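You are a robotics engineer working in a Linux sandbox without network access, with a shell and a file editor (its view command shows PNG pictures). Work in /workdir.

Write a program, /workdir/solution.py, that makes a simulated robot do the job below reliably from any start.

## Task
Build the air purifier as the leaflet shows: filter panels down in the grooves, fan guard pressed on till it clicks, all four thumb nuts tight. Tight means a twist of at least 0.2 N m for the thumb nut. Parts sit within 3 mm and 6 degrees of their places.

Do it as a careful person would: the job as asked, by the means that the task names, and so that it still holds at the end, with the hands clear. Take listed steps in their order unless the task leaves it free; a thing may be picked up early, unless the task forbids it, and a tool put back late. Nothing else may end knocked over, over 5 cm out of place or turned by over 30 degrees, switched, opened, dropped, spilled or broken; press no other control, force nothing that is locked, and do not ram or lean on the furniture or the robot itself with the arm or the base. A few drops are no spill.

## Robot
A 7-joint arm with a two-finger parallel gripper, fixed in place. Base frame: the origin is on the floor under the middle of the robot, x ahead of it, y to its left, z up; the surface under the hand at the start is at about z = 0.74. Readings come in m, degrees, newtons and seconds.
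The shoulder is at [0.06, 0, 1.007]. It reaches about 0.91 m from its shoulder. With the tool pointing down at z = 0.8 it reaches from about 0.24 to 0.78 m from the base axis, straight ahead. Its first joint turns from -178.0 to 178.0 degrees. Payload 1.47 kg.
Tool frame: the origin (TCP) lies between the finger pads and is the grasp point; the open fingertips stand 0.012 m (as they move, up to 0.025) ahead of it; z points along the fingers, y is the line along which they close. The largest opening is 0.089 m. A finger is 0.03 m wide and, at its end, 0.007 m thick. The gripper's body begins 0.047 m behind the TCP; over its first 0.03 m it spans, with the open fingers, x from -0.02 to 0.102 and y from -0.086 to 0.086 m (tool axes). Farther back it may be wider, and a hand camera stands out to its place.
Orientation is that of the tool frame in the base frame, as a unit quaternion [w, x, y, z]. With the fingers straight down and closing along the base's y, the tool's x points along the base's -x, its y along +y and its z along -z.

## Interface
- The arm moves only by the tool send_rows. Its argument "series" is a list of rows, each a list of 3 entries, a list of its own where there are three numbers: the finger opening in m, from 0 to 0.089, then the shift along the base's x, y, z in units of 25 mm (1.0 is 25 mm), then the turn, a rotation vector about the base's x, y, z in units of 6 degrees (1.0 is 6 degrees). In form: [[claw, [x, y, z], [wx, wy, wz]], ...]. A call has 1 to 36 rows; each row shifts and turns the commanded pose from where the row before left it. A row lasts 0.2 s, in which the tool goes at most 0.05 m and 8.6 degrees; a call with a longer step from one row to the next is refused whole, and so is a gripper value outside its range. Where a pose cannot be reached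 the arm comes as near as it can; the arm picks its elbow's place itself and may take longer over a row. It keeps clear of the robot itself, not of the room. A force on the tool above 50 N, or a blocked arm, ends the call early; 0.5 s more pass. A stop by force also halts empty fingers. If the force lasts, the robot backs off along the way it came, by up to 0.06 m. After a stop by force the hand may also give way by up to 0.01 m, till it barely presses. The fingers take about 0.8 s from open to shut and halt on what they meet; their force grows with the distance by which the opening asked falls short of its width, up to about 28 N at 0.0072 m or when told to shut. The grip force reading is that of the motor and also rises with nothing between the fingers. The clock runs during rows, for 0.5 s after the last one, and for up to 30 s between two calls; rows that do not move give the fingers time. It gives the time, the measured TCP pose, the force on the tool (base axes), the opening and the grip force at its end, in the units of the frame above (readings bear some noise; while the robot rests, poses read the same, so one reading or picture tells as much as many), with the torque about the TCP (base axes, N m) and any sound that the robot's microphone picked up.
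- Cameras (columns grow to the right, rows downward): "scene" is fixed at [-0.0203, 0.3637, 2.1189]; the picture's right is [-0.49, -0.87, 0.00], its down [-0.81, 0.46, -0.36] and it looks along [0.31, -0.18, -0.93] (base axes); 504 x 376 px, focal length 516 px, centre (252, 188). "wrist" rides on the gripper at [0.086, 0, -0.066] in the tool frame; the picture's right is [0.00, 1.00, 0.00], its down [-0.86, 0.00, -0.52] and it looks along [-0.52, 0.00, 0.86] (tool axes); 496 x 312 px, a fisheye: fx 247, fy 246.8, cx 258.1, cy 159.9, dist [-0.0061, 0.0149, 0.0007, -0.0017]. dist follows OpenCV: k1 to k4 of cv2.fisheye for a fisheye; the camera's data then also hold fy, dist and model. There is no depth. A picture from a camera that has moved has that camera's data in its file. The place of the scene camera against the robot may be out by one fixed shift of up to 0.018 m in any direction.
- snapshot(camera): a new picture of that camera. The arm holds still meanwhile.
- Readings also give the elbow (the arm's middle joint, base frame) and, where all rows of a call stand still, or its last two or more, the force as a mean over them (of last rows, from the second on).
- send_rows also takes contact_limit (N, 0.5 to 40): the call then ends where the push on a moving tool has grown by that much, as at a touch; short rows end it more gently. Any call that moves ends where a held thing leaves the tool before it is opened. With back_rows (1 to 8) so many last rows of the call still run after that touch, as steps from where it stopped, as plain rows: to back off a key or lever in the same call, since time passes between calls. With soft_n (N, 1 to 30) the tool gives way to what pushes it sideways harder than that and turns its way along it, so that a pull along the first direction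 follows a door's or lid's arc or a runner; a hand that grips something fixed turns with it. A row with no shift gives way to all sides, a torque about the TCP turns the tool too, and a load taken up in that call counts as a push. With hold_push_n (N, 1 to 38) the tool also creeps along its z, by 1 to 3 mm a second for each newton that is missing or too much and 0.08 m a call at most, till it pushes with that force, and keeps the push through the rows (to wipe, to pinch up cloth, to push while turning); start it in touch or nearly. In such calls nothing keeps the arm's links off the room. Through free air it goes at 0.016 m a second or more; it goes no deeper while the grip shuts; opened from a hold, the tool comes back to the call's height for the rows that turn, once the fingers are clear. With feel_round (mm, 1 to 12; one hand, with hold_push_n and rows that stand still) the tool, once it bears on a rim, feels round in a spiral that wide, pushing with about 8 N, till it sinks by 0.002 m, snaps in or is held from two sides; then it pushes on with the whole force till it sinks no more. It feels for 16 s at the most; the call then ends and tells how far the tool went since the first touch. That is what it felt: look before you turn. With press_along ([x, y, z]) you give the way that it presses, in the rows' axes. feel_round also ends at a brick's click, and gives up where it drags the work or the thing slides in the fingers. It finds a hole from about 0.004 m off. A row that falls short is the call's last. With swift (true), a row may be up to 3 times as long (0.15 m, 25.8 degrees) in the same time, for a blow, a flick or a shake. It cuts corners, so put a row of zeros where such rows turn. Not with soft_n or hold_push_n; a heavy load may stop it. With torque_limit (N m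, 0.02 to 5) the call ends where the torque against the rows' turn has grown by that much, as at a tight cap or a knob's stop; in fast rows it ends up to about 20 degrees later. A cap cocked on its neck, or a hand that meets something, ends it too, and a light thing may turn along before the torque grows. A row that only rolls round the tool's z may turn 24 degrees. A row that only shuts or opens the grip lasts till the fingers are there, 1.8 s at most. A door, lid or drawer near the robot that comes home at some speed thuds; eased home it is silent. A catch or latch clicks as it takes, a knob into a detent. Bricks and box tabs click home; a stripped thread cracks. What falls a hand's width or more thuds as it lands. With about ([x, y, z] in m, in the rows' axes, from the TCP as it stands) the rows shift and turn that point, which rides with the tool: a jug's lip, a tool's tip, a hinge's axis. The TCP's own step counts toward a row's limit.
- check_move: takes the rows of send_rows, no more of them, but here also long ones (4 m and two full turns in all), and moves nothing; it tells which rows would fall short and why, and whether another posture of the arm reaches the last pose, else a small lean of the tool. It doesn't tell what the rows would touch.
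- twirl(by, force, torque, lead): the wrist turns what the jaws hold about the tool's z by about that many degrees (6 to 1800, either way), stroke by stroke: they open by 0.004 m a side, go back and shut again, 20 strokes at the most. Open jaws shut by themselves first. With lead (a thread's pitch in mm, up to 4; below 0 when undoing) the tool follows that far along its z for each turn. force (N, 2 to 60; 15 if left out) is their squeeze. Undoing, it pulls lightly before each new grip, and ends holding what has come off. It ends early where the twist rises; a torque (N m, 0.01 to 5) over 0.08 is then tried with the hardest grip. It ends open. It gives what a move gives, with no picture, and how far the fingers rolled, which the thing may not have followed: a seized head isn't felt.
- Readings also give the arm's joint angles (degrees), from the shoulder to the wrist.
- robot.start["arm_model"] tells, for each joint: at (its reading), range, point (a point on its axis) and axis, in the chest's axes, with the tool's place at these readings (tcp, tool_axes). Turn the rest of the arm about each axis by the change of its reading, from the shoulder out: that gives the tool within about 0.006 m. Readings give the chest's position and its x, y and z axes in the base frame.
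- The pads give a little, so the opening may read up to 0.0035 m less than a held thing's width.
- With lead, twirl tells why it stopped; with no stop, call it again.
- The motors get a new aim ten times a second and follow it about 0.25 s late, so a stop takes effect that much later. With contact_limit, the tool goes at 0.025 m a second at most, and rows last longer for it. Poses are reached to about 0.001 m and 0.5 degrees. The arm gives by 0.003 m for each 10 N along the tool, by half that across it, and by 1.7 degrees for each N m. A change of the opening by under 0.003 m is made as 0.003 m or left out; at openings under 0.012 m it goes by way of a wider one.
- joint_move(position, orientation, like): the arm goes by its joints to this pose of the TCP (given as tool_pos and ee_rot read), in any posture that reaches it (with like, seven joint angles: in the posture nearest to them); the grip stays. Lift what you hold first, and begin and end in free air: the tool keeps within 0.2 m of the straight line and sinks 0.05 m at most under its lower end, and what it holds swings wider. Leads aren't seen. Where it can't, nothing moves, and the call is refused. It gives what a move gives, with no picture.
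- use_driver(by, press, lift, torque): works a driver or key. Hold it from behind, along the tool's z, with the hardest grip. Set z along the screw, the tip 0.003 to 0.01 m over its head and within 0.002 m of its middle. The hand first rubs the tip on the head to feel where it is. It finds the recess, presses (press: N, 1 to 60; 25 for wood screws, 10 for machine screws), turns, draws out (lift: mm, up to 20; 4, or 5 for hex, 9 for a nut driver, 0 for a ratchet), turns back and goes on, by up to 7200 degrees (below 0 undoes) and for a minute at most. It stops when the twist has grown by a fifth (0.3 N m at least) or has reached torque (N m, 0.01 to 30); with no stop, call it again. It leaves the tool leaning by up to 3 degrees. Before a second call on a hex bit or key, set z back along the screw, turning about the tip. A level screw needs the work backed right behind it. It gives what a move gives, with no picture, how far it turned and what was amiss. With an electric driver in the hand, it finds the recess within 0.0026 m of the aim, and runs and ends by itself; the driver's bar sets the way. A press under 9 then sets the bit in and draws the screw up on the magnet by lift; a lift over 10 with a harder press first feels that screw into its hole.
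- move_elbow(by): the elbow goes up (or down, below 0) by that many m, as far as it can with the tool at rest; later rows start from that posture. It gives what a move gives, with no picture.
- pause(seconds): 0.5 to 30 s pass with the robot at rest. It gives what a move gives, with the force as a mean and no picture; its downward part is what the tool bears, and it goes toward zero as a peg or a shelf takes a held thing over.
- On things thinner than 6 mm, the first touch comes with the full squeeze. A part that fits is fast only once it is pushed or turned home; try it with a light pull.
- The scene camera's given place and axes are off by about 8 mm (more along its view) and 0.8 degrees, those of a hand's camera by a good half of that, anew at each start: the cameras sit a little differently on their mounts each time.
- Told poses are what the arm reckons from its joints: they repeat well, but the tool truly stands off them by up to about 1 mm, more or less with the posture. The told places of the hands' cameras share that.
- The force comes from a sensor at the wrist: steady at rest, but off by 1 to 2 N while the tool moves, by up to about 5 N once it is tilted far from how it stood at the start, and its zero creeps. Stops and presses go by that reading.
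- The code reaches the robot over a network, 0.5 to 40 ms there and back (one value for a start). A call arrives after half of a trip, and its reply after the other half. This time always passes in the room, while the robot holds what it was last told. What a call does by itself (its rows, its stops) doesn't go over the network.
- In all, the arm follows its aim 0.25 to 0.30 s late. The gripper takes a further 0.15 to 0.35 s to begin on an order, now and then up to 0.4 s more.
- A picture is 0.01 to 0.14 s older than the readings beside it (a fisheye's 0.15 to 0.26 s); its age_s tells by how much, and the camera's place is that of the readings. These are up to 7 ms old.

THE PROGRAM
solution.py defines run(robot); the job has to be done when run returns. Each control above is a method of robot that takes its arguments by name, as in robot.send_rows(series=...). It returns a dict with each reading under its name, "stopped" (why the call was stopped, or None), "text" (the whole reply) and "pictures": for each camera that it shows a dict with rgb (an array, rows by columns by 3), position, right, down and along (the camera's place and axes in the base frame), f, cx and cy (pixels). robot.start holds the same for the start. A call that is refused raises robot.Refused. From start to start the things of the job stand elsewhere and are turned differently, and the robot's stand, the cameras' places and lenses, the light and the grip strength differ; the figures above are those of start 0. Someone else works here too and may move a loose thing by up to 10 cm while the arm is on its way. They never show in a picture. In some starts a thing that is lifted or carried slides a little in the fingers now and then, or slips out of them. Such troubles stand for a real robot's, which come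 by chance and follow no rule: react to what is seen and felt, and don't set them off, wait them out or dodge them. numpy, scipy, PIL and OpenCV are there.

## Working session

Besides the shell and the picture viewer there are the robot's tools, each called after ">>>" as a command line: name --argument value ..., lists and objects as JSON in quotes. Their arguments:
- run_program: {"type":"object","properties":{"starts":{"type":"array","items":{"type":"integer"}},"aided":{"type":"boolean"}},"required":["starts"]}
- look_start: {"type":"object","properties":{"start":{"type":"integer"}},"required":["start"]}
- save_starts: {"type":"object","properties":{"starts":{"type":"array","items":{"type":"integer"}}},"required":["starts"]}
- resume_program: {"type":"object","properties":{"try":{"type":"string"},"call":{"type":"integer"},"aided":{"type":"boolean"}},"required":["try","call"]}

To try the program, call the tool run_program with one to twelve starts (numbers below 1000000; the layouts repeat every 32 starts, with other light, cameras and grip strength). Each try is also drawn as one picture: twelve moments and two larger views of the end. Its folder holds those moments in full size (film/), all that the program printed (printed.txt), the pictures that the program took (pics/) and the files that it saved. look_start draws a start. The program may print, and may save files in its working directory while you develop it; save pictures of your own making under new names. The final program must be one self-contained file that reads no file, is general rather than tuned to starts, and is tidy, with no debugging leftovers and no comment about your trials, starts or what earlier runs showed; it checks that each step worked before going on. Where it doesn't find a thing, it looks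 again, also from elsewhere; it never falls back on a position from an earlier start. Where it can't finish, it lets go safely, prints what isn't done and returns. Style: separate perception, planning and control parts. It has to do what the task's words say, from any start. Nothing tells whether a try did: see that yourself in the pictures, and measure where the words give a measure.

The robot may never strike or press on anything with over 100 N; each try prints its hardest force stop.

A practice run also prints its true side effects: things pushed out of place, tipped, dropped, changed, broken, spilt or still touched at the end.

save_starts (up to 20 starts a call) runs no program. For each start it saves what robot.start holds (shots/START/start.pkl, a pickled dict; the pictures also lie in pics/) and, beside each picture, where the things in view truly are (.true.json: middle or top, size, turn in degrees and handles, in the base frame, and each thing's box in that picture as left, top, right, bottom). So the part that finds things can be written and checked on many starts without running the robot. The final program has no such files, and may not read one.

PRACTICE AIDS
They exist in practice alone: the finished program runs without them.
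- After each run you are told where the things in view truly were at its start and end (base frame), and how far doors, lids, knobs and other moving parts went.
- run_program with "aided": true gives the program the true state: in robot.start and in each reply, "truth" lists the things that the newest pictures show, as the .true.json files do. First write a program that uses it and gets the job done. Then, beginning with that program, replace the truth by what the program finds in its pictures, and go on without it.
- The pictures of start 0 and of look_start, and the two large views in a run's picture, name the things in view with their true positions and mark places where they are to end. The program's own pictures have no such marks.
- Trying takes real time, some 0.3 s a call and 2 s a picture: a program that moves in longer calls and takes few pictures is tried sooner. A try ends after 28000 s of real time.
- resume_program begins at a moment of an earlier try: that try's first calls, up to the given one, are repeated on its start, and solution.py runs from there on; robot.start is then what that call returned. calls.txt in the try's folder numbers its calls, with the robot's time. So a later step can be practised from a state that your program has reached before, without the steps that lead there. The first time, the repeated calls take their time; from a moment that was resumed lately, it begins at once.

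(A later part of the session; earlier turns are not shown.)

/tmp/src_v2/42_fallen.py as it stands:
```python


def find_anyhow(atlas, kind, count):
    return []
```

```bash
cd /workdir && cat src/35_fit.py src/40_find.py src/42_fallen.py
```

```text
# How far a pose may be from its guess, along and about two level axes and the upright one (m, radians).
ON_TABLE = np.array([0.05, 0.05, 1e-5, 1e-5, 1e-5, 0.5])
NEAR_BY = np.array([0.004, 0.004, 0.0003, 1e-5, 1e-5, 0.05])
UP_OR_DOWN = np.array([0.0001, 0.0001, 0.005, 1e-5, 1e-5, 1e-5])
AT_REST = np.array([0.02, 0.02, 0.0003, 1e-5, 1e-5, 0.5])
ANYHOW = np.array([0.01, 0.01, 0.01, 0.3, 0.3, 0.3])
MOUNT_SPREAD = np.array([0.005, 0.005, 0.008, 0.01, 0.01, 0.01])
PIXEL_NOISE = 0.6


class Sighting:
    """The edges found for one part in one view, each a line on which a model point should lie."""

    def __init__(self, view, part, others, reach):
        self.view, self.part = view, part
        points, pixels, normals, look = visible_edges(view, part, others)
        offsets, found = find_edges(view, pixels, normals, look, reach)
        self.expected = int((found | (look != CREASE)).sum())
        self.points = apply(inverse(part.pose), points[found])
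        self.normals = normals[found]
        self.targets = pixels[found] + offsets[found, None] * self.normals

    def errors(self):
        return ((self.view.project(apply(self.part.pose, self.points)) - self.targets) * self.normals).sum(1)

    def linearised(self, pivot):
        """The errors in pixels, and their slopes by a motion about the pivot and by the camera's mount."""
        into, points = inverse(self.view.camera), apply(self.part.pose, self.points)
        local = apply(into, points)
        pixels = self.view.pixels(local)
        slope = np.column_stack([((self.view.pixels(local + 1e-6 * axis) - pixels) * self.normals).sum(1) * 1e6
                                 for axis in np.eye(3)])
        outer = slope @ into[:3, :3]
        outer = outer * (self.part.kind != "hand")
        slopes = np.hstack([outer, np.cross(points - pivot, outer), -slope, -np.cross(local, slope)])
        return ((pixels - self.targets) * self.normals).sum(1), slopes


def robust_weights(errors, scale):
    return np.maximum(1 - (errors / scale) ** 2, 0) ** 2 / PIXEL_NOISE ** 2


class Fit:
    """Moves some parts as one body, and the camera's mount if given, till the models lie on the pictures' edges.

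    The fingers, which ride with the camera, fix the mount at the distance of a held part.
    agreement is the share of the expected edges that then lie where the models have them;
    doubt is how loosely those edges fix the body's place on the table (m).
    """

    def __init__(self, body, views, others=(), reaches=(6, 4, 2, 2), spread=ON_TABLE, about=None, mount=None):
        scene = [*body, *(other for other in others if other not in body)]
        about = pose(body[0].position) if about is None else about
        axes = block_diag(about[:3, :3], about[:3, :3], np.eye(6))
        stiffness = axes @ np.diag(np.r_[spread, MOUNT_SPREAD if mount else np.full(6, 1e-7)] ** -2.0) @ axes.T
        axis = body[0].pose[:3, 2]
        if body[0].kind in ROUND and (abs(axis[2]) > 0.99 or spread[3] > 0.01):
            stiffness[3:6, 3:6] += 1e10 * np.outer(axis, axis)
        pivot, moved = about[:3, 3], np.zeros(12)
        for reach in reaches:
            sightings = [Sighting(view, part, scene, reach) for part in body for view in views]
            fingers = [Sighting(view, view.carried[0], (), reach) for view in views if mount and reach <= 8]
            for scale in (1.5 * reach, reach, max(0.7 * reach, 1.2)):
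                normal, gradient = stiffness.copy(), stiffness @ moved
                for errors, slopes in (sighting.linearised(pivot) for sighting in sightings + fingers if len(sighting.points)):
                    weighted = slopes * robust_weights(errors, scale)[:, None]
                    normal += weighted.T @ slopes
                    gradient += weighted.T @ errors
                change = -np.linalg.solve(normal, gradient)
                motion = pose(pivot + change[:3], turn(change[3:6])) @ pose(-pivot)
                pivot, moved = pivot + change[:3], moved + change
                for part in body:
                    part.pose = motion @ part.pose
                if mount:
                    mount.error = mount.error @ pose(change[6:9], turn(change[9:]))
        self.agreeing = sum(int((np.abs(sighting.errors()) < 1.2).sum()) for sighting in sightings)
        self.expected = sum(sighting.expected for sighting in sightings)
        self.agreement = self.agreeing / max(self.expected, 12)
        variances = np.diag(np.linalg.inv(normal[np.ix_([0, 1, 5], [0, 1, 5])]))
        self.doubt = float(np.sqrt(variances @ (1, 1, body[0].shape.radius ** 2)))

# ======================================================================================
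# Perception: finding the parts on the table
# ======================================================================================

TABLE = 0.740
RACK = 0.010          # the panels stand this high in their rack
CELL = 0.003


def ramp(values, low, high):
    return np.clip((values - low) / (high - low), 0, 1)


TAN = 3      # the colour class after dark, teal and white


def tones(view):
    """The lightness, warmth and greenness of each pixel."""
    log = np.log(cv2.GaussianBlur(view.rgb, (0, 0), 0.7) + 12.0)
    return log.mean(2), log[..., 0] - log[..., 2], log[..., 1] - log[..., 0]


class Palette:
    """Tells colours apart against the table, which is the warmest of the large bright surfaces."""

    def __init__(self):
        self.samples, self.table = [], 0.0

    def learn(self, view):
        light, warmth, _ = tones(view)
        self.samples.append(warmth[light > np.median(light)][::17])
        self.table = np.percentile(np.concatenate(self.samples), 80)

    def classes(self, view):
        """How dark, teal, white and tan each pixel is."""
        light, warmth, green = tones(view)
        table = (np.abs(warmth - self.table + 0.02) < 0.1) & (light > np.percentile(light, 40))
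        if table.mean() < 0.02:
            return np.zeros((*light.shape, 4), np.float32)
        light, cool = light - np.median(light[table]), np.median(warmth[table]) - warmth
        green = green - np.median(green[table])
        teal = ramp((cool + green) / 2, 0.33, 0.5) * ramp(green, 0.18, 0.28)
        dark = np.maximum(ramp(-light, 0.9, 1.2), ramp(-light, 0.3, 0.6) * ramp(cool, 0.1, 0.2)) * (1 - teal)
        white = ramp(cool, 0.07, 0.16) * ramp(light, -0.75, -0.45) * (1 - teal)
        tan = ramp(-cool, -0.16, -0.08) * ramp(light, -1.0, -0.7)
        return np.dstack([dark, teal, white, tan]).astype(np.float32)

    def table_shows(self, view, points):
        """Whether the view shows table, or teal parts on it, at a good part of the points."""
        classes = view.read(self.classes(view), view.project(points)[None])[0]
        return (classes[:, TAN] + classes[:, TEAL])[[view.sees(point) for point in points]].sum() > 0.15 * len(points)


def depth_map(view, parts):
    """The distance to the given parts at every other pixel."""
    pixels = np.stack(np.meshgrid(np.arange(0, view.size[0], 2), np.arange(0, view.size[1], 2)), -1)
    points = view.camera[:3, 3] + view.rays(pixels.reshape(-1, 2))
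    depth = np.min([view.first_hit(part, points) for part in parts], axis=0)
    return cv2.erode(np.minimum(depth, 9).reshape(pixels.shape[:2]).astype(np.float32), np.ones((3, 3)))


class Atlas:
    """The views' colour classes, laid onto level planes where no known part hides them."""

    def __init__(self, views, palette, low, high):
        self.views, self.low, self.high = views, np.array(low[:2]), np.array(high[:2])
        self.coarse = np.ceil((self.high - self.low) / (4 * CELL)).astype(int)
        self.classes = [palette.classes(view) for view in views]
        self.depths = [depth_map(view, view.carried) for view in views]
        self.known, self.layers = [], {}

    def add(self, parts):
        if parts:
            self.known += parts
            self.depths = [np.minimum(depth, depth_map(view, parts)) for view, depth in zip(self.views, self.depths)]
            self.layers = {}

    def layer(self, z):
        if z not in self.layers:
            x, y = np.meshgrid(*(self.low[k] + (4 * np.arange(self.coarse[k]) + 1.5) * CELL for k in (0, 1)))
            points, total, seen = np.dstack([x, y, np.full_like(x, z)]), 0.0, 0.0
            for view, classes, depth in zip(self.views, self.classes, self.depths):
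                distance = np.linalg.norm(points - view.camera[:3, 3], axis=2)
                grid = cv2.resize(np.dstack([view.project(points), distance]).astype(np.float32), None, fx=4, fy=4)
                pixels, distance = grid[..., :2], grid[..., 2]
                weight = (view.shows(pixels, 2) & (view.read(depth, pixels / 2) > distance)) * (0.5 / distance) ** 3
                total, seen = total + view.read(classes, pixels) * weight[..., None], seen + weight
            self.layers[z] = (total / np.maximum(seen, 0.25)[..., None]).astype(np.float32)
        return self.layers[z]

    def scores(self, terms, size, yaw, floor):
        """How well a pattern fits at each cell. A term is a class, its sign, a height and a region."""
        steps = np.arange(-int(size / MM / 3), int(size / MM / 3) + 1) * CELL / MM
        u, v = np.meshgrid(steps, steps)
        c, s = heading(yaw)[:2]
        result = 1.0
        for look, present, z, region in terms:
            kernel = region(c * u + s * v, c * v - s * u).astype(np.float32)
            share = cv2.filter2D(np.ascontiguousarray(self.layer(floor + z * MM)[..., look]), -1, kernel / kernel.sum(),
                                 borderType=cv2.BORDER_CONSTANT)
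            result = result * np.clip(share if present else 1 - share, 0, 1)
        return result

    def candidates(self, kind, count, floor):
        size, yaws, terms = PATTERNS[kind]
        best, best_yaw = -1.0, 0.0
        for yaw in yaws:
            score = self.scores(terms, size, yaw, floor)
            best, best_yaw = np.maximum(best, score), np.where(score > best, yaw, best_yaw)
        peaks = np.argwhere((best == ndimage.maximum_filter(best, 9)) & (best > 0.04))
        peaks = sorted(peaks, key=lambda cell: -best[tuple(cell)])[:count]
        return [(best[row, column], upright(*(self.low + CELL * np.array([column, row])), floor, best_yaw[row, column]))
                for row, column in peaks]


def ring(inner, outer):
    return lambda x, y: (np.hypot(x, y) >= inner) & (np.hypot(x, y) <= outer)


def frame(inner, outer):
    return lambda x, y: (np.maximum(abs(x), abs(y)) >= inner) & (np.maximum(abs(x), abs(y)) <= outer)


def bars(x0, x1, y0, y1, at=0):
    return lambda x, y: (abs(x - at) >= x0) & (abs(x - at) <= x1) & (abs(y) >= y0) & (abs(y) <= y1)


# For each kind: the pattern's half size (m), the yaws to try, and its terms.
PATTERNS = {
    "base": (0.15, range(0, 90, 6), [(WHITE, True, 23, frame(70, 82)), (WHITE, True, 23, ring(0, 30)),
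                                     (WHITE, False, 23, frame(90, 102)), (TAN, True, 10, frame(94, 110))]),
    "deck": (0.15, range(0, 90, 6), [(WHITE, True, 8, frame(70, 82)), (WHITE, False, 8, ring(0, 24)),
                                     (WHITE, False, 8, frame(88, 100)), (DARK, False, 8, frame(88, 100))]),
    "leaflet": (0.27, range(-90, 130, 5), [(WHITE, True, 20, bars(0, 6, 0, 205, 9)),
                                           (WHITE, True, 110, bars(0, 6, 0, 205, 60)),
                                           (WHITE, False, 5, bars(0, 8, 0, 205, -14)),
                                           (WHITE, False, 40, bars(0, 12, 216, 240, 20))]),
    "guard": (0.09, [0], [(TEAL, True, 25, ring(0, 50)), (TEAL, True, 37, ring(44, 53)), (TEAL, False, 25, ring(66, 84))]),
    "fan": (0.07, [0], [(DARK, True, 10, ring(18, 30)), (DARK, True, 10, ring(34, 42)), (DARK, False, 10, ring(52, 64)),
                        (TAN, True, 10, ring(52, 64))]),
    "panel": (0.07, range(0, 180, 5), [(TEAL, True, 88, bars(0, 54, 0, 4)), (TEAL, True, 88, bars(40, 54, 0, 4)),
                                       (TEAL, True, 45, bars(48, 55, 0, 4)), (TEAL, False, 88, bars(0, 40, 14, 22)),
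                                       (TEAL, False, 88, bars(62, 70, 0, 4))]),
    "post": (0.04, [0], [(DARK, True, 10, ring(0, 11)), (DARK, True, 45, ring(0, 11)), (DARK, True, 82, ring(0, 11)),
                         (DARK, False, 82, ring(24, 34)), (TAN, True, 5, ring(24, 34))]),
    "nut": (0.04, [0], [(DARK, True, 10, ring(5, 11)), (DARK, False, 10, ring(20, 28)), (TAN, True, 10, ring(20, 28))]),
}
FOOTPRINT = {"base": 0.08, "deck": 0.08, "guard": 0.05, "fan": 0.042, "panel": 0.012, "post": 0.013, "nut": 0.012,
             "leaflet": 0.0}
SPARE_GUESSES = {"post": 8, "nut": 24}
SURE = 0.92
GOOD = {"base": 0.45, "deck": 0.45, "guard": 0.45, "fan": 0.45, "panel": 0.45, "post": 0.6, "nut": 0.5, "leaflet": 0.3}


def nearest_views(views, part, count):
    """The views that show the part from nearest by."""
    showing = [view for view in views if view.sees(part.middle)]
    return sorted(showing, key=lambda view: np.linalg.norm(view.camera[:3, 3] - part.middle))[:count]


def settle(part, views, others, reaches=(8, 5, 3, 2)):
    """Fits a roughly placed part, a post from several turns, and tells how well it agrees."""
    trials = [part.at(part.pose @ upright(0, 0, 0, yaw)) for yaw in ((0, 30, 60) if part.kind == "post" else (0,))]
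    agreements = [Fit([trial], views, others, reaches).agreement for trial in trials]
    part.pose = trials[np.argmax(agreements)].pose
    return max(agreements)


def apart(part, others):
    return all(gap(part.position, other.position) > FOOTPRINT[part.kind] + FOOTPRINT[other.kind] for other in others)


def find(atlas, kind, count, floor=None, least=None):
    """Up to so many parts of the kind that the atlas does not know yet, checked by their edges; the surest first."""
    floor = TABLE + (RACK if kind == "panel" else 0) if floor is None else floor
    merits = {}
    for score, guess in atlas.candidates(kind, count + SPARE_GUESSES.get(kind, 4), floor):
        part, sure = Part(kind, guess), [other for other, merit in merits.items() if merit > SURE]
        if len(sure) >= count:
            break
        if apart(part, atlas.known + sure) and 0.15 < radius_of(part.position) < 1.0:
            agreement = settle(part, nearest_views(atlas.views, part, 4), atlas.known + sure)
            trace("   ", kind, score, agreement, part.position * 1000)  #dbg
            if agreement > (GOOD[kind] if least is None else least):
                merits[part] = agreement + 0.4 * score
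    found = []
    for part in sorted(merits, key=merits.get, reverse=True):
        if apart(part, atlas.known + found):
            found.append(part)
    return found[:count]


# ======================================================================================
# Perception: finding a part that has fallen, however it lies
# ======================================================================================

THICKNESS = {"post": 0.05, "panel": 0.03, "deck": 0.2, "fan": 0.1, "guard": 0.125, "nut": 0.038}      # at the most


def skin(kind):
    """Points on a part's main body that have its colour, from its middle, and their normals times their areas."""
    shape, rows = SHAPES[kind], []
    if kind in ROUND:
        radius, z0, z1 = shape.tubes[0, 3:]
        for out, share in product(map(heading, range(0, 360, 24)), (0.25, 0.75)):
            rows.append([radius * out + (z0 + share * (z1 - z0)) * EZ, out * np.pi * radius * (z1 - z0) / 15])
            rows += [[radius * share ** 0.5 * out + z * EZ, way * np.pi * radius ** 2 / 30] for z, way in ((z0, -EZ), (z1, EZ))]
    else:
        low, high = shape.boxes[0] if kind == "deck" else shape.extent
        for axis, (end, sign) in product(range(3), ((low, -1), (high, 1))):
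            counts = np.where(np.arange(3) == axis, 1, np.ceil((high - low) / (0.022 if kind == "deck" else 0.011)))
            cell = (high - low) / counts
            for index in np.ndindex(*counts.astype(int)):
                point = np.where(np.arange(3) == axis, end, low + (np.array(index) + 0.5) * cell)
                hole = kind == "deck" and np.hypot(*point[:2]) < 0.05
                if not hole and not (kind == "panel" and axis == 1):
                    rows.append([point, sign * np.eye(3)[axis] * cell.prod() / cell[axis]])
    points, normals = np.array(rows).transpose(1, 0, 2)
    return (points - shape.middle).astype(np.float32), normals.astype(np.float32)


class Hunt:
    """Searches for the poses in which a part would cover most of what has its colour and is not explained yet.

    A guess is a rotation and the place of the part's middle. One that rests lies on a level top; others lie anyhow.
    """

    def __init__(self, atlas, kind):
        self.atlas, self.kind, self.shape = atlas, kind, SHAPES[kind]
        self.points, self.normals = skin(kind)
        self.random = np.random.default_rng(len(atlas.known))
        alike = [part for part in atlas.known if part.shape.look == self.shape.look or part.kind == "leaflet"]
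        self.evidence = []
        for view, classes in zip(atlas.views, atlas.classes):
            free = cv2.resize(depth_map(view, view.carried + alike), tuple(view.size), interpolation=cv2.INTER_NEAREST) > 8
            size = int(THICKNESS[kind] * view.focal[0] / max(view.camera[2, 3] - TABLE - 0.1, 0.1))
            patches = cv2.morphologyEx(classes[..., self.shape.look] * free, cv2.MORPH_TOPHAT, np.ones((size, size)))
            self.evidence.append((patches - 0.4) * free)

    def support(self, middles):
        """The height of the table, or of the base's plate or the deck, under each of the points."""
        heights = np.full(len(middles), TABLE)
        for plate in (part for part in self.atlas.known if part.kind in ("base", "deck")):
            over = (np.abs(apply(inverse(plate.pose), middles)[:, :2]) < 0.084).all(1)
            heights[over] = np.maximum(heights[over], plate.position[2] + plate.shape.high[0, 2] + 0.5 * MM)
        return heights

    def grounded(self, rotations, middles, rests):
        below = (rotations[:, 2] @ (self.shape.hull - self.shape.middle).T).min(1)
        z = self.support(middles) - below if rests else np.maximum(middles[:, 2], TABLE - below)
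        return np.column_stack([middles[:, :2], z])

    def scores(self, rotations, middles):
        """The solid angle of the evidence that each guess covers, less that of what speaks against it."""
        rotations, total = rotations.astype(np.float32).transpose(0, 2, 1), 0.0
        points, normals = self.points @ rotations + middles[:, None].astype(np.float32), self.normals @ rotations
        for view, evidence, depth in zip(self.atlas.views, self.evidence, self.atlas.depths):
            rays = points - view.camera[:3, 3]
            distance, pixels = np.linalg.norm(rays, axis=2), view.project(points)
            seen = view.shows(pixels) & (view.read(depth, pixels / 2) > distance - 0.01)
            total += (np.maximum(-(rays * normals).sum(2), 0) / distance ** 3 * seen * view.read(evidence, pixels)).sum(1)
        return total

    def first_guesses(self, rests, count):
        """Guesses that each put some point of the part on the line of sight through a piece of evidence."""
        eyes, rays = [], []
        for view, evidence in zip(self.atlas.views, self.evidence):
            rays.append(view.rays(np.argwhere(evidence > 0.2)[:, ::-1].astype(float)))
            eyes.append(np.tile(view.camera[:3, 3], (len(rays[-1]), 1)))
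        eyes, rays = np.vstack([*eyes, EZ]), np.vstack([*rays, -EZ])
        chosen = self.random.choice(np.flatnonzero(rays[:, 2] < -0.3), count)
        tilts = np.array(RESTING.get(self.kind, [(0, 0)]))
        angles = np.column_stack([self.random.choice(tilts, count), self.random.uniform(0, 360, count)])
        rotations = (Rotation.from_euler("xyz", angles, degrees=True) if rests else Rotation.random(count, self.random)).as_matrix()
        offsets = np.einsum("nij,nj->ni", rotations, self.random.choice(self.points, count))
        middles = self.grounded(rotations, np.zeros((count, 3)), False)
        middles[:, 2] += self.random.choice([0, 0, 0, 0.008, PLATE_TOP, DECK_TOP] if rests else np.linspace(0, 0.4, 20) ** 2, count)
        reach = (middles[:, 2] + offsets[:, 2] - eyes[chosen, 2]) / rays[chosen, 2]
        middles = self.grounded(rotations, eyes[chosen] + reach[:, None] * rays[chosen] - offsets, rests)
        inside = ((middles[:, :2] > self.atlas.low) & (middles[:, :2] < self.atlas.high)).all(1)
        return rotations[inside], middles[inside]

    def guesses(self, rests, chains=48, tries=24):
        """The best first guesses, a few at each place, each improved by smaller and smaller random steps."""
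        rotations, middles = self.first_guesses(rests, 6000)
        kept = []
        for index in np.argsort(-self.scores(rotations, middles)) if len(middles) else ():
            if len(kept) < chains and (np.linalg.norm(middles[kept] - middles[index], axis=1) < self.shape.radius).sum() < 12:
                kept.append(index)
        rotations, middles, scores = rotations[kept], middles[kept], []
        for size in np.geomspace(0.3, 0.02, 12) if kept else ():
            steps = self.random.normal(0, size, (len(kept), tries, 6)) * (1, 1, 1, not rests, not rests, 1)
            steps[:, 0] = 0
            steps = steps.reshape(-1, 6)
            rotations = turn(steps[:, 3:]) @ np.repeat(rotations, tries, 0)
            middles = self.grounded(rotations, np.repeat(middles, tries, 0) + 0.5 * self.shape.radius * steps[:, :3], rests)
            scores = self.scores(rotations, middles)
            best = scores.reshape(-1, tries).argmax(1) + tries * np.arange(len(kept))
            rotations, middles, scores = rotations[best], middles[best], scores[best]
        return [Part(self.kind, pose(middles[k], rotations[k]) @ pose(-self.shape.middle))
                for k in np.argsort(scores)[::-1] if scores[k] > 0]


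def same_pose(part, other, within):
    """Whether two parts are of a kind and fill the same room."""
    if part.kind != other.kind:
        return False
    if part.kind in ROUND:
        return np.abs(apply(part.pose, (0 * EZ, 0.016 * EZ)) - apply(other.pose, (0 * EZ, 0.016 * EZ))).max() < within
    return np.linalg.norm(part.corners[:, None] - other.corners, axis=2).min(1).max() < within


def find_anyhow(atlas, kind, given=()):
    """Parts of the kind in any pose, checked by their edges; the surest first. Given poses are tried as well."""
    hunt, merits = Hunt(atlas, kind), {}
    for rests in (True, False):
        tried = []
        for part in [Part(kind, matrix) for matrix in given] + hunt.guesses(rests):
            if len(tried) < 24 and not any(same_pose(part, other, 0.003) for other in tried):
                tried.append(part.at(part.pose))
                fit = Fit([part], nearest_views(atlas.views, part, 4), atlas.known, (5, 3, 2, 2),
                          AT_REST if rests else ANYHOW, pose(part.middle))
                trace("    anyhow", kind, rests, 0, fit.agreement, fit.agreeing, part.middle * 1000, versus(part))  #dbg
                if fit.agreement > 0.55 and fit.agreeing > 40:
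                    merits[part] = fit.agreeing * fit.agreement ** 2 * (1.25 if rests else 1)
    found = []
    for part in sorted(merits, key=merits.get, reverse=True):
        if all(np.linalg.norm(part.middle - other.middle) > part.shape.radius for other in found):
            found.append(part)
    return found
```

```bash
cd /workdir && cat src/45_scene.py src/50_reach.py src/70_arm.py
```

```text
# ======================================================================================
# Perception: keeping track of the parts
# ======================================================================================

COUNTS = {"base": 1, "leaflet": 1, "deck": 1, "guard": 1, "panel": 4, "fan": 1, "post": 4, "nut": 4}
# How a part may shift in the fingers: across the line along which they close, along it, and upward.
IN_FINGERS = {"panel": np.array([0.0005, 0.0001, 0.005, 1e-5, 0.03, 1e-5]),
              "deck": np.array([0.0005, 0.0005, 0.005, 0.04, 0.04, 0.01])}
IN_SEAT = np.array([0.0007, 0.0007, 0.005, 1e-5, 1e-5, 0.01])


def prior(found, expected):
    """Of two poses that a picture cannot tell apart, the one nearer to where it is expected weighs more."""
    return 1 - 15 * np.linalg.norm(found[:3, 3] - expected[:3, 3])


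class Scene:
    """The parts that are on the table or built in. Phantoms are what a close look has shown not to be a part."""

    def __init__(self):
        self.parts, self.phantoms, self.racks, self.places, self.palette = [], [], [], [], Palette()

    def all(self, kind):
        return [part for part in self.parts if part.kind == kind]

    def loose(self, kind=None):
        return [part for part in self.parts if part.seat is None and part.kind in SEATS and kind in (None, part.kind)]

    def missing(self, kind):
        return COUNTS[kind] - len(self.all(kind))

    @property
    def base(self):
        return self.all("base")[0]

    @property
    def assembly(self):
        return [self.base] + [part for part in self.parts if part.seat is not None]

    def without(self, part):
        return [other for other in self.parts if other is not part]

    def on_base(self, part):
        return gap(part.middle, self.base.position) < 0.11

    def free_seats(self, kind):
        taken = [part.seat for part in self.all(kind)]
        return {number: self.base.pose @ seat for number, seat in enumerate(SEATS[kind]) if number not in taken}

    def spots(self):
        """Points that must be table, since they lie among places where parts have stood, away from fallen parts."""
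        hull = cv2.convexHull(np.array(self.places, np.float32))
        grid = product(np.arange(-0.3, 0.8, 0.025), np.arange(-0.7, 0.7, 0.025))
        spots = [np.array(spot) for spot in grid if cv2.pointPolygonTest(hull, spot, False) > 0] + self.places
        return [spot for spot in spots if all(gap(spot, part.middle) > 0.15 for part in self.loose() if part.doubtful)]

    def take_in(self, views, low, high):
        """Checks the loose parts against the views, and looks in the area for those that are missing."""
        for part in self.loose():
            if self.confirm(part, nearest_views(views, part, 3)) is False:
                self.parts.remove(part)
        atlas, untouched = Atlas(views, self.palette, low, high), len(self.places) == 1
        atlas.add(list(self.parts))
        for search, kind in product((self.find_standing, self.find_seated, self.find_fallen), COUNTS):
            found = search(atlas, kind) if self.missing(kind) else []
            found = [part for part in found if not any(same_pose(part, other, 0.005) for other in self.phantoms)][:self.missing(kind)]
            atlas.add(found)
            self.parts += found
            for part in found:
                part.doubtful = not (untouched and search == self.find_standing)
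                if not part.doubtful:
                    self.note(part)

    def note(self, part):
        """Keeps what a part that stands as it should tells about the table and the rack."""
        if part.kind != "leaflet":
            self.places.append(part.position[:2])
        if part.kind == "panel":
            self.racks.append(Part("rack", part.pose))

    def reconsider(self, part, views):
        """Finds anew, from close views, how a part lies; tells whether it is there at all."""
        atlas = Atlas(views, self.palette, part.middle - 0.1, part.middle + 0.1)
        atlas.add(self.without(part) + self.racks)
        found = [other for other in find_anyhow(atlas, part.kind, [part.pose])
                 if gap(other.middle, part.middle) < 0.02 + part.shape.radius]
        if found:
            part.pose = found[0].pose
        else:
            self.parts.remove(part)
            self.phantoms.append(part)
        trace(" examined", part.kind, len(found), part.middle * 1000, versus(part))  #dbg
        return bool(found)

    def find_standing(self, atlas, kind):
        return find(atlas, kind, self.missing(kind) + sum(other.kind == kind for other in self.phantoms))

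    def find_seated(self, atlas, kind):
        found, first_open = [], next((each for each in SEATS if self.free_seats(each)), None)
        for number, place in self.free_seats(kind).items() if kind == first_open else ():
            part = Part(kind, shifted(place, RESTS_AT[kind] * EZ))
            if self.sits(part, nearest_views(atlas.views, part, 4), 0.62):
                part.seat = number
                found.append(part)
        return found

    def find_fallen(self, atlas, kind):
        return find_anyhow(atlas, kind) if kind in SEATS else []

    def confirm(self, part, views, reaches=(6, 4, 2, 2)):
        """Corrects a part's place on the table by the views; False if it is not there, None if they do not tell."""
        trial = part.at(part.pose)
        fit = Fit([trial], views, self.without(part), reaches, ON_TABLE * (0.25, 0.25, 1, 1, 1, 0.4), pose(part.middle))
        trace("  confirm", part.kind, fit.agreement, fit.expected, diff(trial.pose, part.pose), versus(trial))  #dbg
        if fit.expected < 20:
            return None
        if fit.agreement < 0.42:
            return False
        part.pose = trial.pose
        return True

    def sits(self, part, views, least=0.5):
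        """Whether the views show the part in its pose, and not above it."""
        trials = [part.at(shifted(part.pose, rise * EZ)) for rise in (0.0, 0.004, 0.008)]
        fits = [Fit([trial], views, self.without(part), (4, 3, 2), IN_SEAT) for trial in trials]
        fit, trial = max(zip(fits, trials), key=lambda pair: pair[0].agreeing * prior(pair[1].pose, part.pose))
        trace("  sits", part.kind, fit.agreement, fit.expected, diff(trial.pose, part.pose), versus(trial))  #dbg
        return fit.agreement > least and trial.position[2] - part.position[2] < 0.003

    def fit_assembly(self, views, reaches=(6, 4, 2, 2), spread=NEAR_BY, motion=np.eye(4)):
        """Fits what is built so far as one body; returns the fit and the motion that it asks for."""
        motion = shifted(motion, (TABLE - (motion @ self.base.pose)[2, 3]) * EZ)
        copies = [part.at(motion @ part.pose) for part in self.assembly]
        lead = [part for part in copies if part.kind in ("deck", "guard", "nut")] or copies
        others = copies + [part for part in self.parts if part not in self.assembly]
        before = lead[0].pose
        fit = Fit(lead, views, others, reaches, spread)
        trace("  assembly", fit.agreement, fit.expected, fit.doubt * 1000, diff(lead[0].pose, before), versus(lead[0]))  #dbg
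        return fit, lead[0].pose @ inverse(before) @ motion

    def correct_assembly(self, views, doubt):
        """Corrects the pose of what is built so far if the views fix it that well, and tells so."""
        fit, motion = self.fit_assembly(views)
        return fit.doubt < doubt and self.move_assembly(fit, motion)

    def find_assembly(self, views):
        """Looks for what is built so far round its last place; tells whether it was found."""
        lead = ([part for part in self.assembly if part.kind == "deck"] or [self.base])[0]
        atlas = Atlas(views, self.palette, lead.position - 0.3, lead.position + 0.3)
        motions = [np.eye(4)]
        for _, guess in atlas.candidates(lead.kind, 5, lead.position[2]):
            turned = wrap(yaw_of(guess) - yaw_of(lead.pose), 90) + yaw_of(lead.pose)
            motions.append(upright(*guess[:3, 3], turned) @ inverse(lead.pose))
        fits = [self.fit_assembly(views, (14, 8, 5, 3, 2), ON_TABLE, motion) for motion in motions]
        return self.move_assembly(*max(fits, key=lambda result: result[0].agreement))

    def move_assembly(self, fit, motion):
        if fit.agreement > 0.55:
            for part in self.assembly:
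                part.pose = motion @ part.pose
        return fit.agreement > 0.55

    def fit_held(self, view):
        """The pose of the part in the hand, which may have slid down in the fingers."""
        held = view.carried[1]
        start, results = held.pose, []
        about = upright(*apply(view.tool, 0.015 * EZ), azimuth(view.tool[:3, 1]) - 90)
        for slide in (0.0, 0.003, 0.006, 0.009, 0.012):
            held.pose = shifted(start, -slide * EZ)
            fit = Fit([held], [view], self.parts, (5, 3, 2, 2), IN_FINGERS.get(held.kind, UP_OR_DOWN), about)
            results.append((fit.agreeing * prior(held.pose, start), fit.agreement, held.pose))
            if fit.agreement > 0.8:
                break
        _, agreement, best = max(results, key=lambda result: result[0])
        held.pose = best if agreement > 0.45 else start
        trace("  held", len(results), agreement, fit.expected, diff(held.pose, start), versus(held))  #dbg
        return held.pose

# ======================================================================================
# Planning: reach and paths
# ======================================================================================

SHOULDER = np.array([0.06, 0.0, 1.007])
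WRIST_BACK, WRIST_SIDE = 0.247, 0.076      # the wrist's centre lies behind the TCP and off its axis
LONGEST, SHORTEST = 0.632, 0.125           # the span from shoulder to wrist that is used
WRIST_RANGE, LEAN_RANGE = 140.0, 72.0
DOWN = np.diag([-1.0, 1.0, -1.0])


def tool_down(position, yaw, lean=(0, 0, 0)):
    """The tool pointing down, turned by yaw and then leant by a rotation vector (radians)."""
    return pose(position, turn(lean) @ turn(EZ * np.radians(yaw)) @ DOWN)


def lean_of(tool):
    axis = np.cross(-EZ, tool[:3, 2])
    return unit(axis) * np.arctan2(np.linalg.norm(axis), -tool[2, 2])


def tool_yaw(tool):
    return yaw_of(turn(-lean_of(tool)) @ tool[:3, :3] @ DOWN)


def bearing(point):
    return azimuth(point[:2] - SHOULDER[:2])


def radius_of(point):
    return gap(point, SHOULDER)


def at_bearing(angle, radius, z):
    return np.array([*SHOULDER[:2], z]) + radius * heading(angle)


def wrist_angle(tool):
    """How far the hand is turned from the middle of its range, where the camera is outermost."""
    return wrap(tool_yaw(tool) - bearing(tool[:3, 3]) - 180)


def wrist_centre(tool):
    axis = tool[:3, 2]
    flange = tool[:3, 3] - WRIST_BACK * axis
    return flange - WRIST_SIDE * unit(flange - SHOULDER - ((flange - SHOULDER) @ axis) * axis)


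def span(tool):
    """The distance from the shoulder to the wrist's centre that the pose needs."""
    return float(np.linalg.norm(wrist_centre(tool) - SHOULDER))


def reachable(tool):
    return (-tool[2, 2] > np.cos(np.radians(LEAN_RANGE)) and SHORTEST < span(tool) < LONGEST
            and abs(wrist_angle(tool)) < WRIST_RANGE)


def drawn_in(tool):
    """The pose, moved toward the robot as far as the arm needs."""
    while span(tool) > LONGEST and radius_of(tool[:3, 3]) > 0.2:
        tool = shifted(tool, -0.003 * heading(bearing(tool[:3, 3])))
    return tool


def line(start, end, step=0.04, step_turn=8.0):
    """Poses on the straight way from start to end, without the start."""
    shift, rotation = end[:3, 3] - start[:3, 3], rotvec(end @ inverse(start))
    count = int(max(1, np.ceil(np.linalg.norm(shift) / step), np.ceil(np.degrees(np.linalg.norm(rotation)) / step_turn)))
    return [pose(start[:3, 3] + share * shift, turn(share * rotation) @ start[:3, :3])
            for share in np.arange(1, count + 1) / count]


def nearest_between(start, end, tool):
    """The start pose, moved along the line toward the end as far as the tool has got."""
    way = unit(end[:3, 3] - start[:3, 3])
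    return shifted(start, way * ((tool[:3, 3] - start[:3, 3]) @ way))


def arc(start, end, start_wrist):
    """Poses round the robot from start to end, the hand turning the way that its range allows."""
    a, b = (np.array([bearing(t[:3, 3]), radius_of(t[:3, 3]), t[2, 3], wrist, *lean_of(t)])
            for t, wrist in ((start, start_wrist), (end, wrist_angle(end))))
    change = b - a
    way = np.linalg.norm([np.radians(change[0]) * max(a[1], b[1]), change[1]])
    swing = np.hypot(change[0] + change[3], np.degrees(np.linalg.norm(change[4:])))
    count = int(max(1, np.ceil(way / 0.02), np.ceil(swing / 7.5)))
    states = [a + change * share for share in np.arange(1, count) / count]
    return [start, *(tool_down(at_bearing(*s[:3]), s[0] + s[3] + 180, s[4:]) for s in states), end]


def at_height(tool, height):
    return drawn_in(shifted(tool, (height - tool[2, 3]) * EZ))


def lift(tool, start, end):
    """Poses over or under the tool's, from one height to another, without the first."""
    count = int(np.ceil(abs(end - start) / 0.02 - 1e-6))
    return [at_height(tool, height) for height in np.linspace(start, end, count + 1)[1:]]

# ======================================================================================
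# Control: the arm, the gripper and the wrist camera
# ======================================================================================

OPEN = 0.089
UPRIGHT_ARM = (0.478, 1.08)                       # the hand's radius and height with which the upper arm stands upright
UPRIGHT_JOINTS = (0.0, 0.0, 98.5, 0.0, 81.6)      # the second to the sixth joint then


class Arm:
    """Sends poses as rows and keeps track of the pose that the robot has been told."""

    def __init__(self, robot):
        self.robot, self.reading = robot, robot.start
        self.aim, self.checks = self.tool, 1
        self.opening, self.sounds = OPEN, []
        self.mount = Mount(inverse(self.tool) @ camera_pose(robot.start["pictures"]["wrist"]))

    @property
    def tool(self):
        w, x, y, z = self.reading["ee_rot"]
        return pose(self.reading["tool_pos"], Rotation.from_quat([x, y, z, w]).as_matrix())

    @property
    def width(self):
        return self.reading["width"]

    @property
    def force(self):
        return np.array(self.reading.get("mean force", self.reading["ft_force"]))

    @property
    def wrist(self):
        """The hand's turn from the middle of its range, on the side where the last joint is."""
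        joint = self.reading["joint angles"][6]
        return wrap(wrist_angle(self.aim) + joint) - joint

    @property
    def wound(self):
        """Whether the first and the third joint have turned far against each other, which shortens the reach."""
        return abs(self.reading["joint angles"][2]) > 50

    def unwind(self):
        """Turns those joints back; the upper arm has to stand upright."""
        like = [bearing(self.aim[:3, 3]), *UPRIGHT_JOINTS, -wrist_angle(self.aim)]
        self.reading = self.robot.joint_move(position=self.reading["tool_pos"], orientation=self.reading["ee_rot"],
                                             like=[float(angle) for angle in like])
        self.lose_track()

    def look(self):
        return View(self.robot.snapshot(camera="wrist")["pictures"]["wrist"], self.mount, self.width)

    def follow(self, poses, rest=0, **options):
        """Goes through the poses and rests for some rows; tells why it was stopped, if it was."""
        poses = list(poses)
        poses += [poses[-1] if poses else self.aim] * rest
        for first in range(0, len(poses), 36):
            rows, aims = [], [self.aim]
            for target in poses[first:first + 36]:
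                shift = np.round(target[:3, 3] - aims[-1][:3, 3], 4)
                rotation = np.round(np.degrees(rotvec(target @ inverse(aims[-1]))), 1)
                if np.abs(shift).max() < 1.5e-4 and np.abs(rotation).max() < 0.15:
                    shift, rotation = np.zeros(3), np.zeros(3)
                rows.append([float(self.opening), (shift / 0.025).tolist(), (rotation / 6).tolist()])
                aims.append(pose(aims[-1][:3, 3] + shift, turn(np.radians(rotation)) @ aims[-1][:3, :3]))
            self.reading = self.robot.send_rows(series=rows, **options)
            self.aim, stopped = aims[-1], self.reading["stopped"]
            self.sounds.append(str(self.reading.get("heard", "")))
            touch = re.match(r"stopped in row (\d+).*lies on the row's line", stopped or "")
            if "soft_n" in options or "hold_push_n" in options or (stopped and not touch):
                self.lose_track()
            elif touch:
                self.aim = nearest_between(aims[int(touch[1]) - 1], aims[int(touch[1])], self.tool)
            elif "out of reach" in self.reading["text"]:
                self.lose_track()
            if stopped:
                return stopped
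        return None

    def lose_track(self):
        self.aim, self.checks = self.tool, 0

    def regain_track(self):
        """In free air the tool stands where it was told to, which corrects the record of that."""
        self.checks = min(self.checks + 1, 3)
        off = self.tool @ inverse(self.aim)
        self.aim = pose(self.aim[:3, 3] + (self.tool[:3, 3] - self.aim[:3, 3]) / self.checks,
                        turn(rotvec(off) / self.checks) @ self.aim[:3, :3])

    def move(self, target, step=0.03, rest=1, **options):
        """A straight move in free air."""
        stopped = self.follow(line(self.aim, target, step), rest, **options)
        self.regain_track()
        return stopped

    def travel(self, path):
        """Follows a path through free air, and puts the elbow back up if it has swung aside."""
        poses = [step for a, b in zip(path, path[1:]) for step in line(a, b, 0.03, 8.3)]
        stopped = self.follow(poses, rest=2)
        if not stopped:
            self.regain_track()
            aside = (np.array(self.reading["elbow"]) - SHOULDER) @ heading(bearing(self.aim[:3, 3]) + 90)
            if abs(aside) > 0.16:
                trace(" elbow", np.array(self.reading["elbow"]) * 1000, aside)  #dbg
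                self.reading = self.robot.move_elbow(by=0.2)
                trace("   now", np.array(self.reading["elbow"]) * 1000, diff(self.tool, self.aim))  #dbg
        return stopped

    def lower(self, way, limit=3.0):
        """Goes straight down by so much, or till the push grows by the limit; tells if it touched."""
        return self.follow(line(self.aim, shifted(self.aim, -way * EZ), 0.002), contact_limit=limit)

    def grip(self, opening):
        if opening != self.opening:
            self.opening = opening
            self.follow([], rest=2)

    def twirl(self, **options):
        self.reading = self.robot.twirl(**options)
        self.lose_track()
        self.opening = self.width
        return self.reading["stopped"]
```

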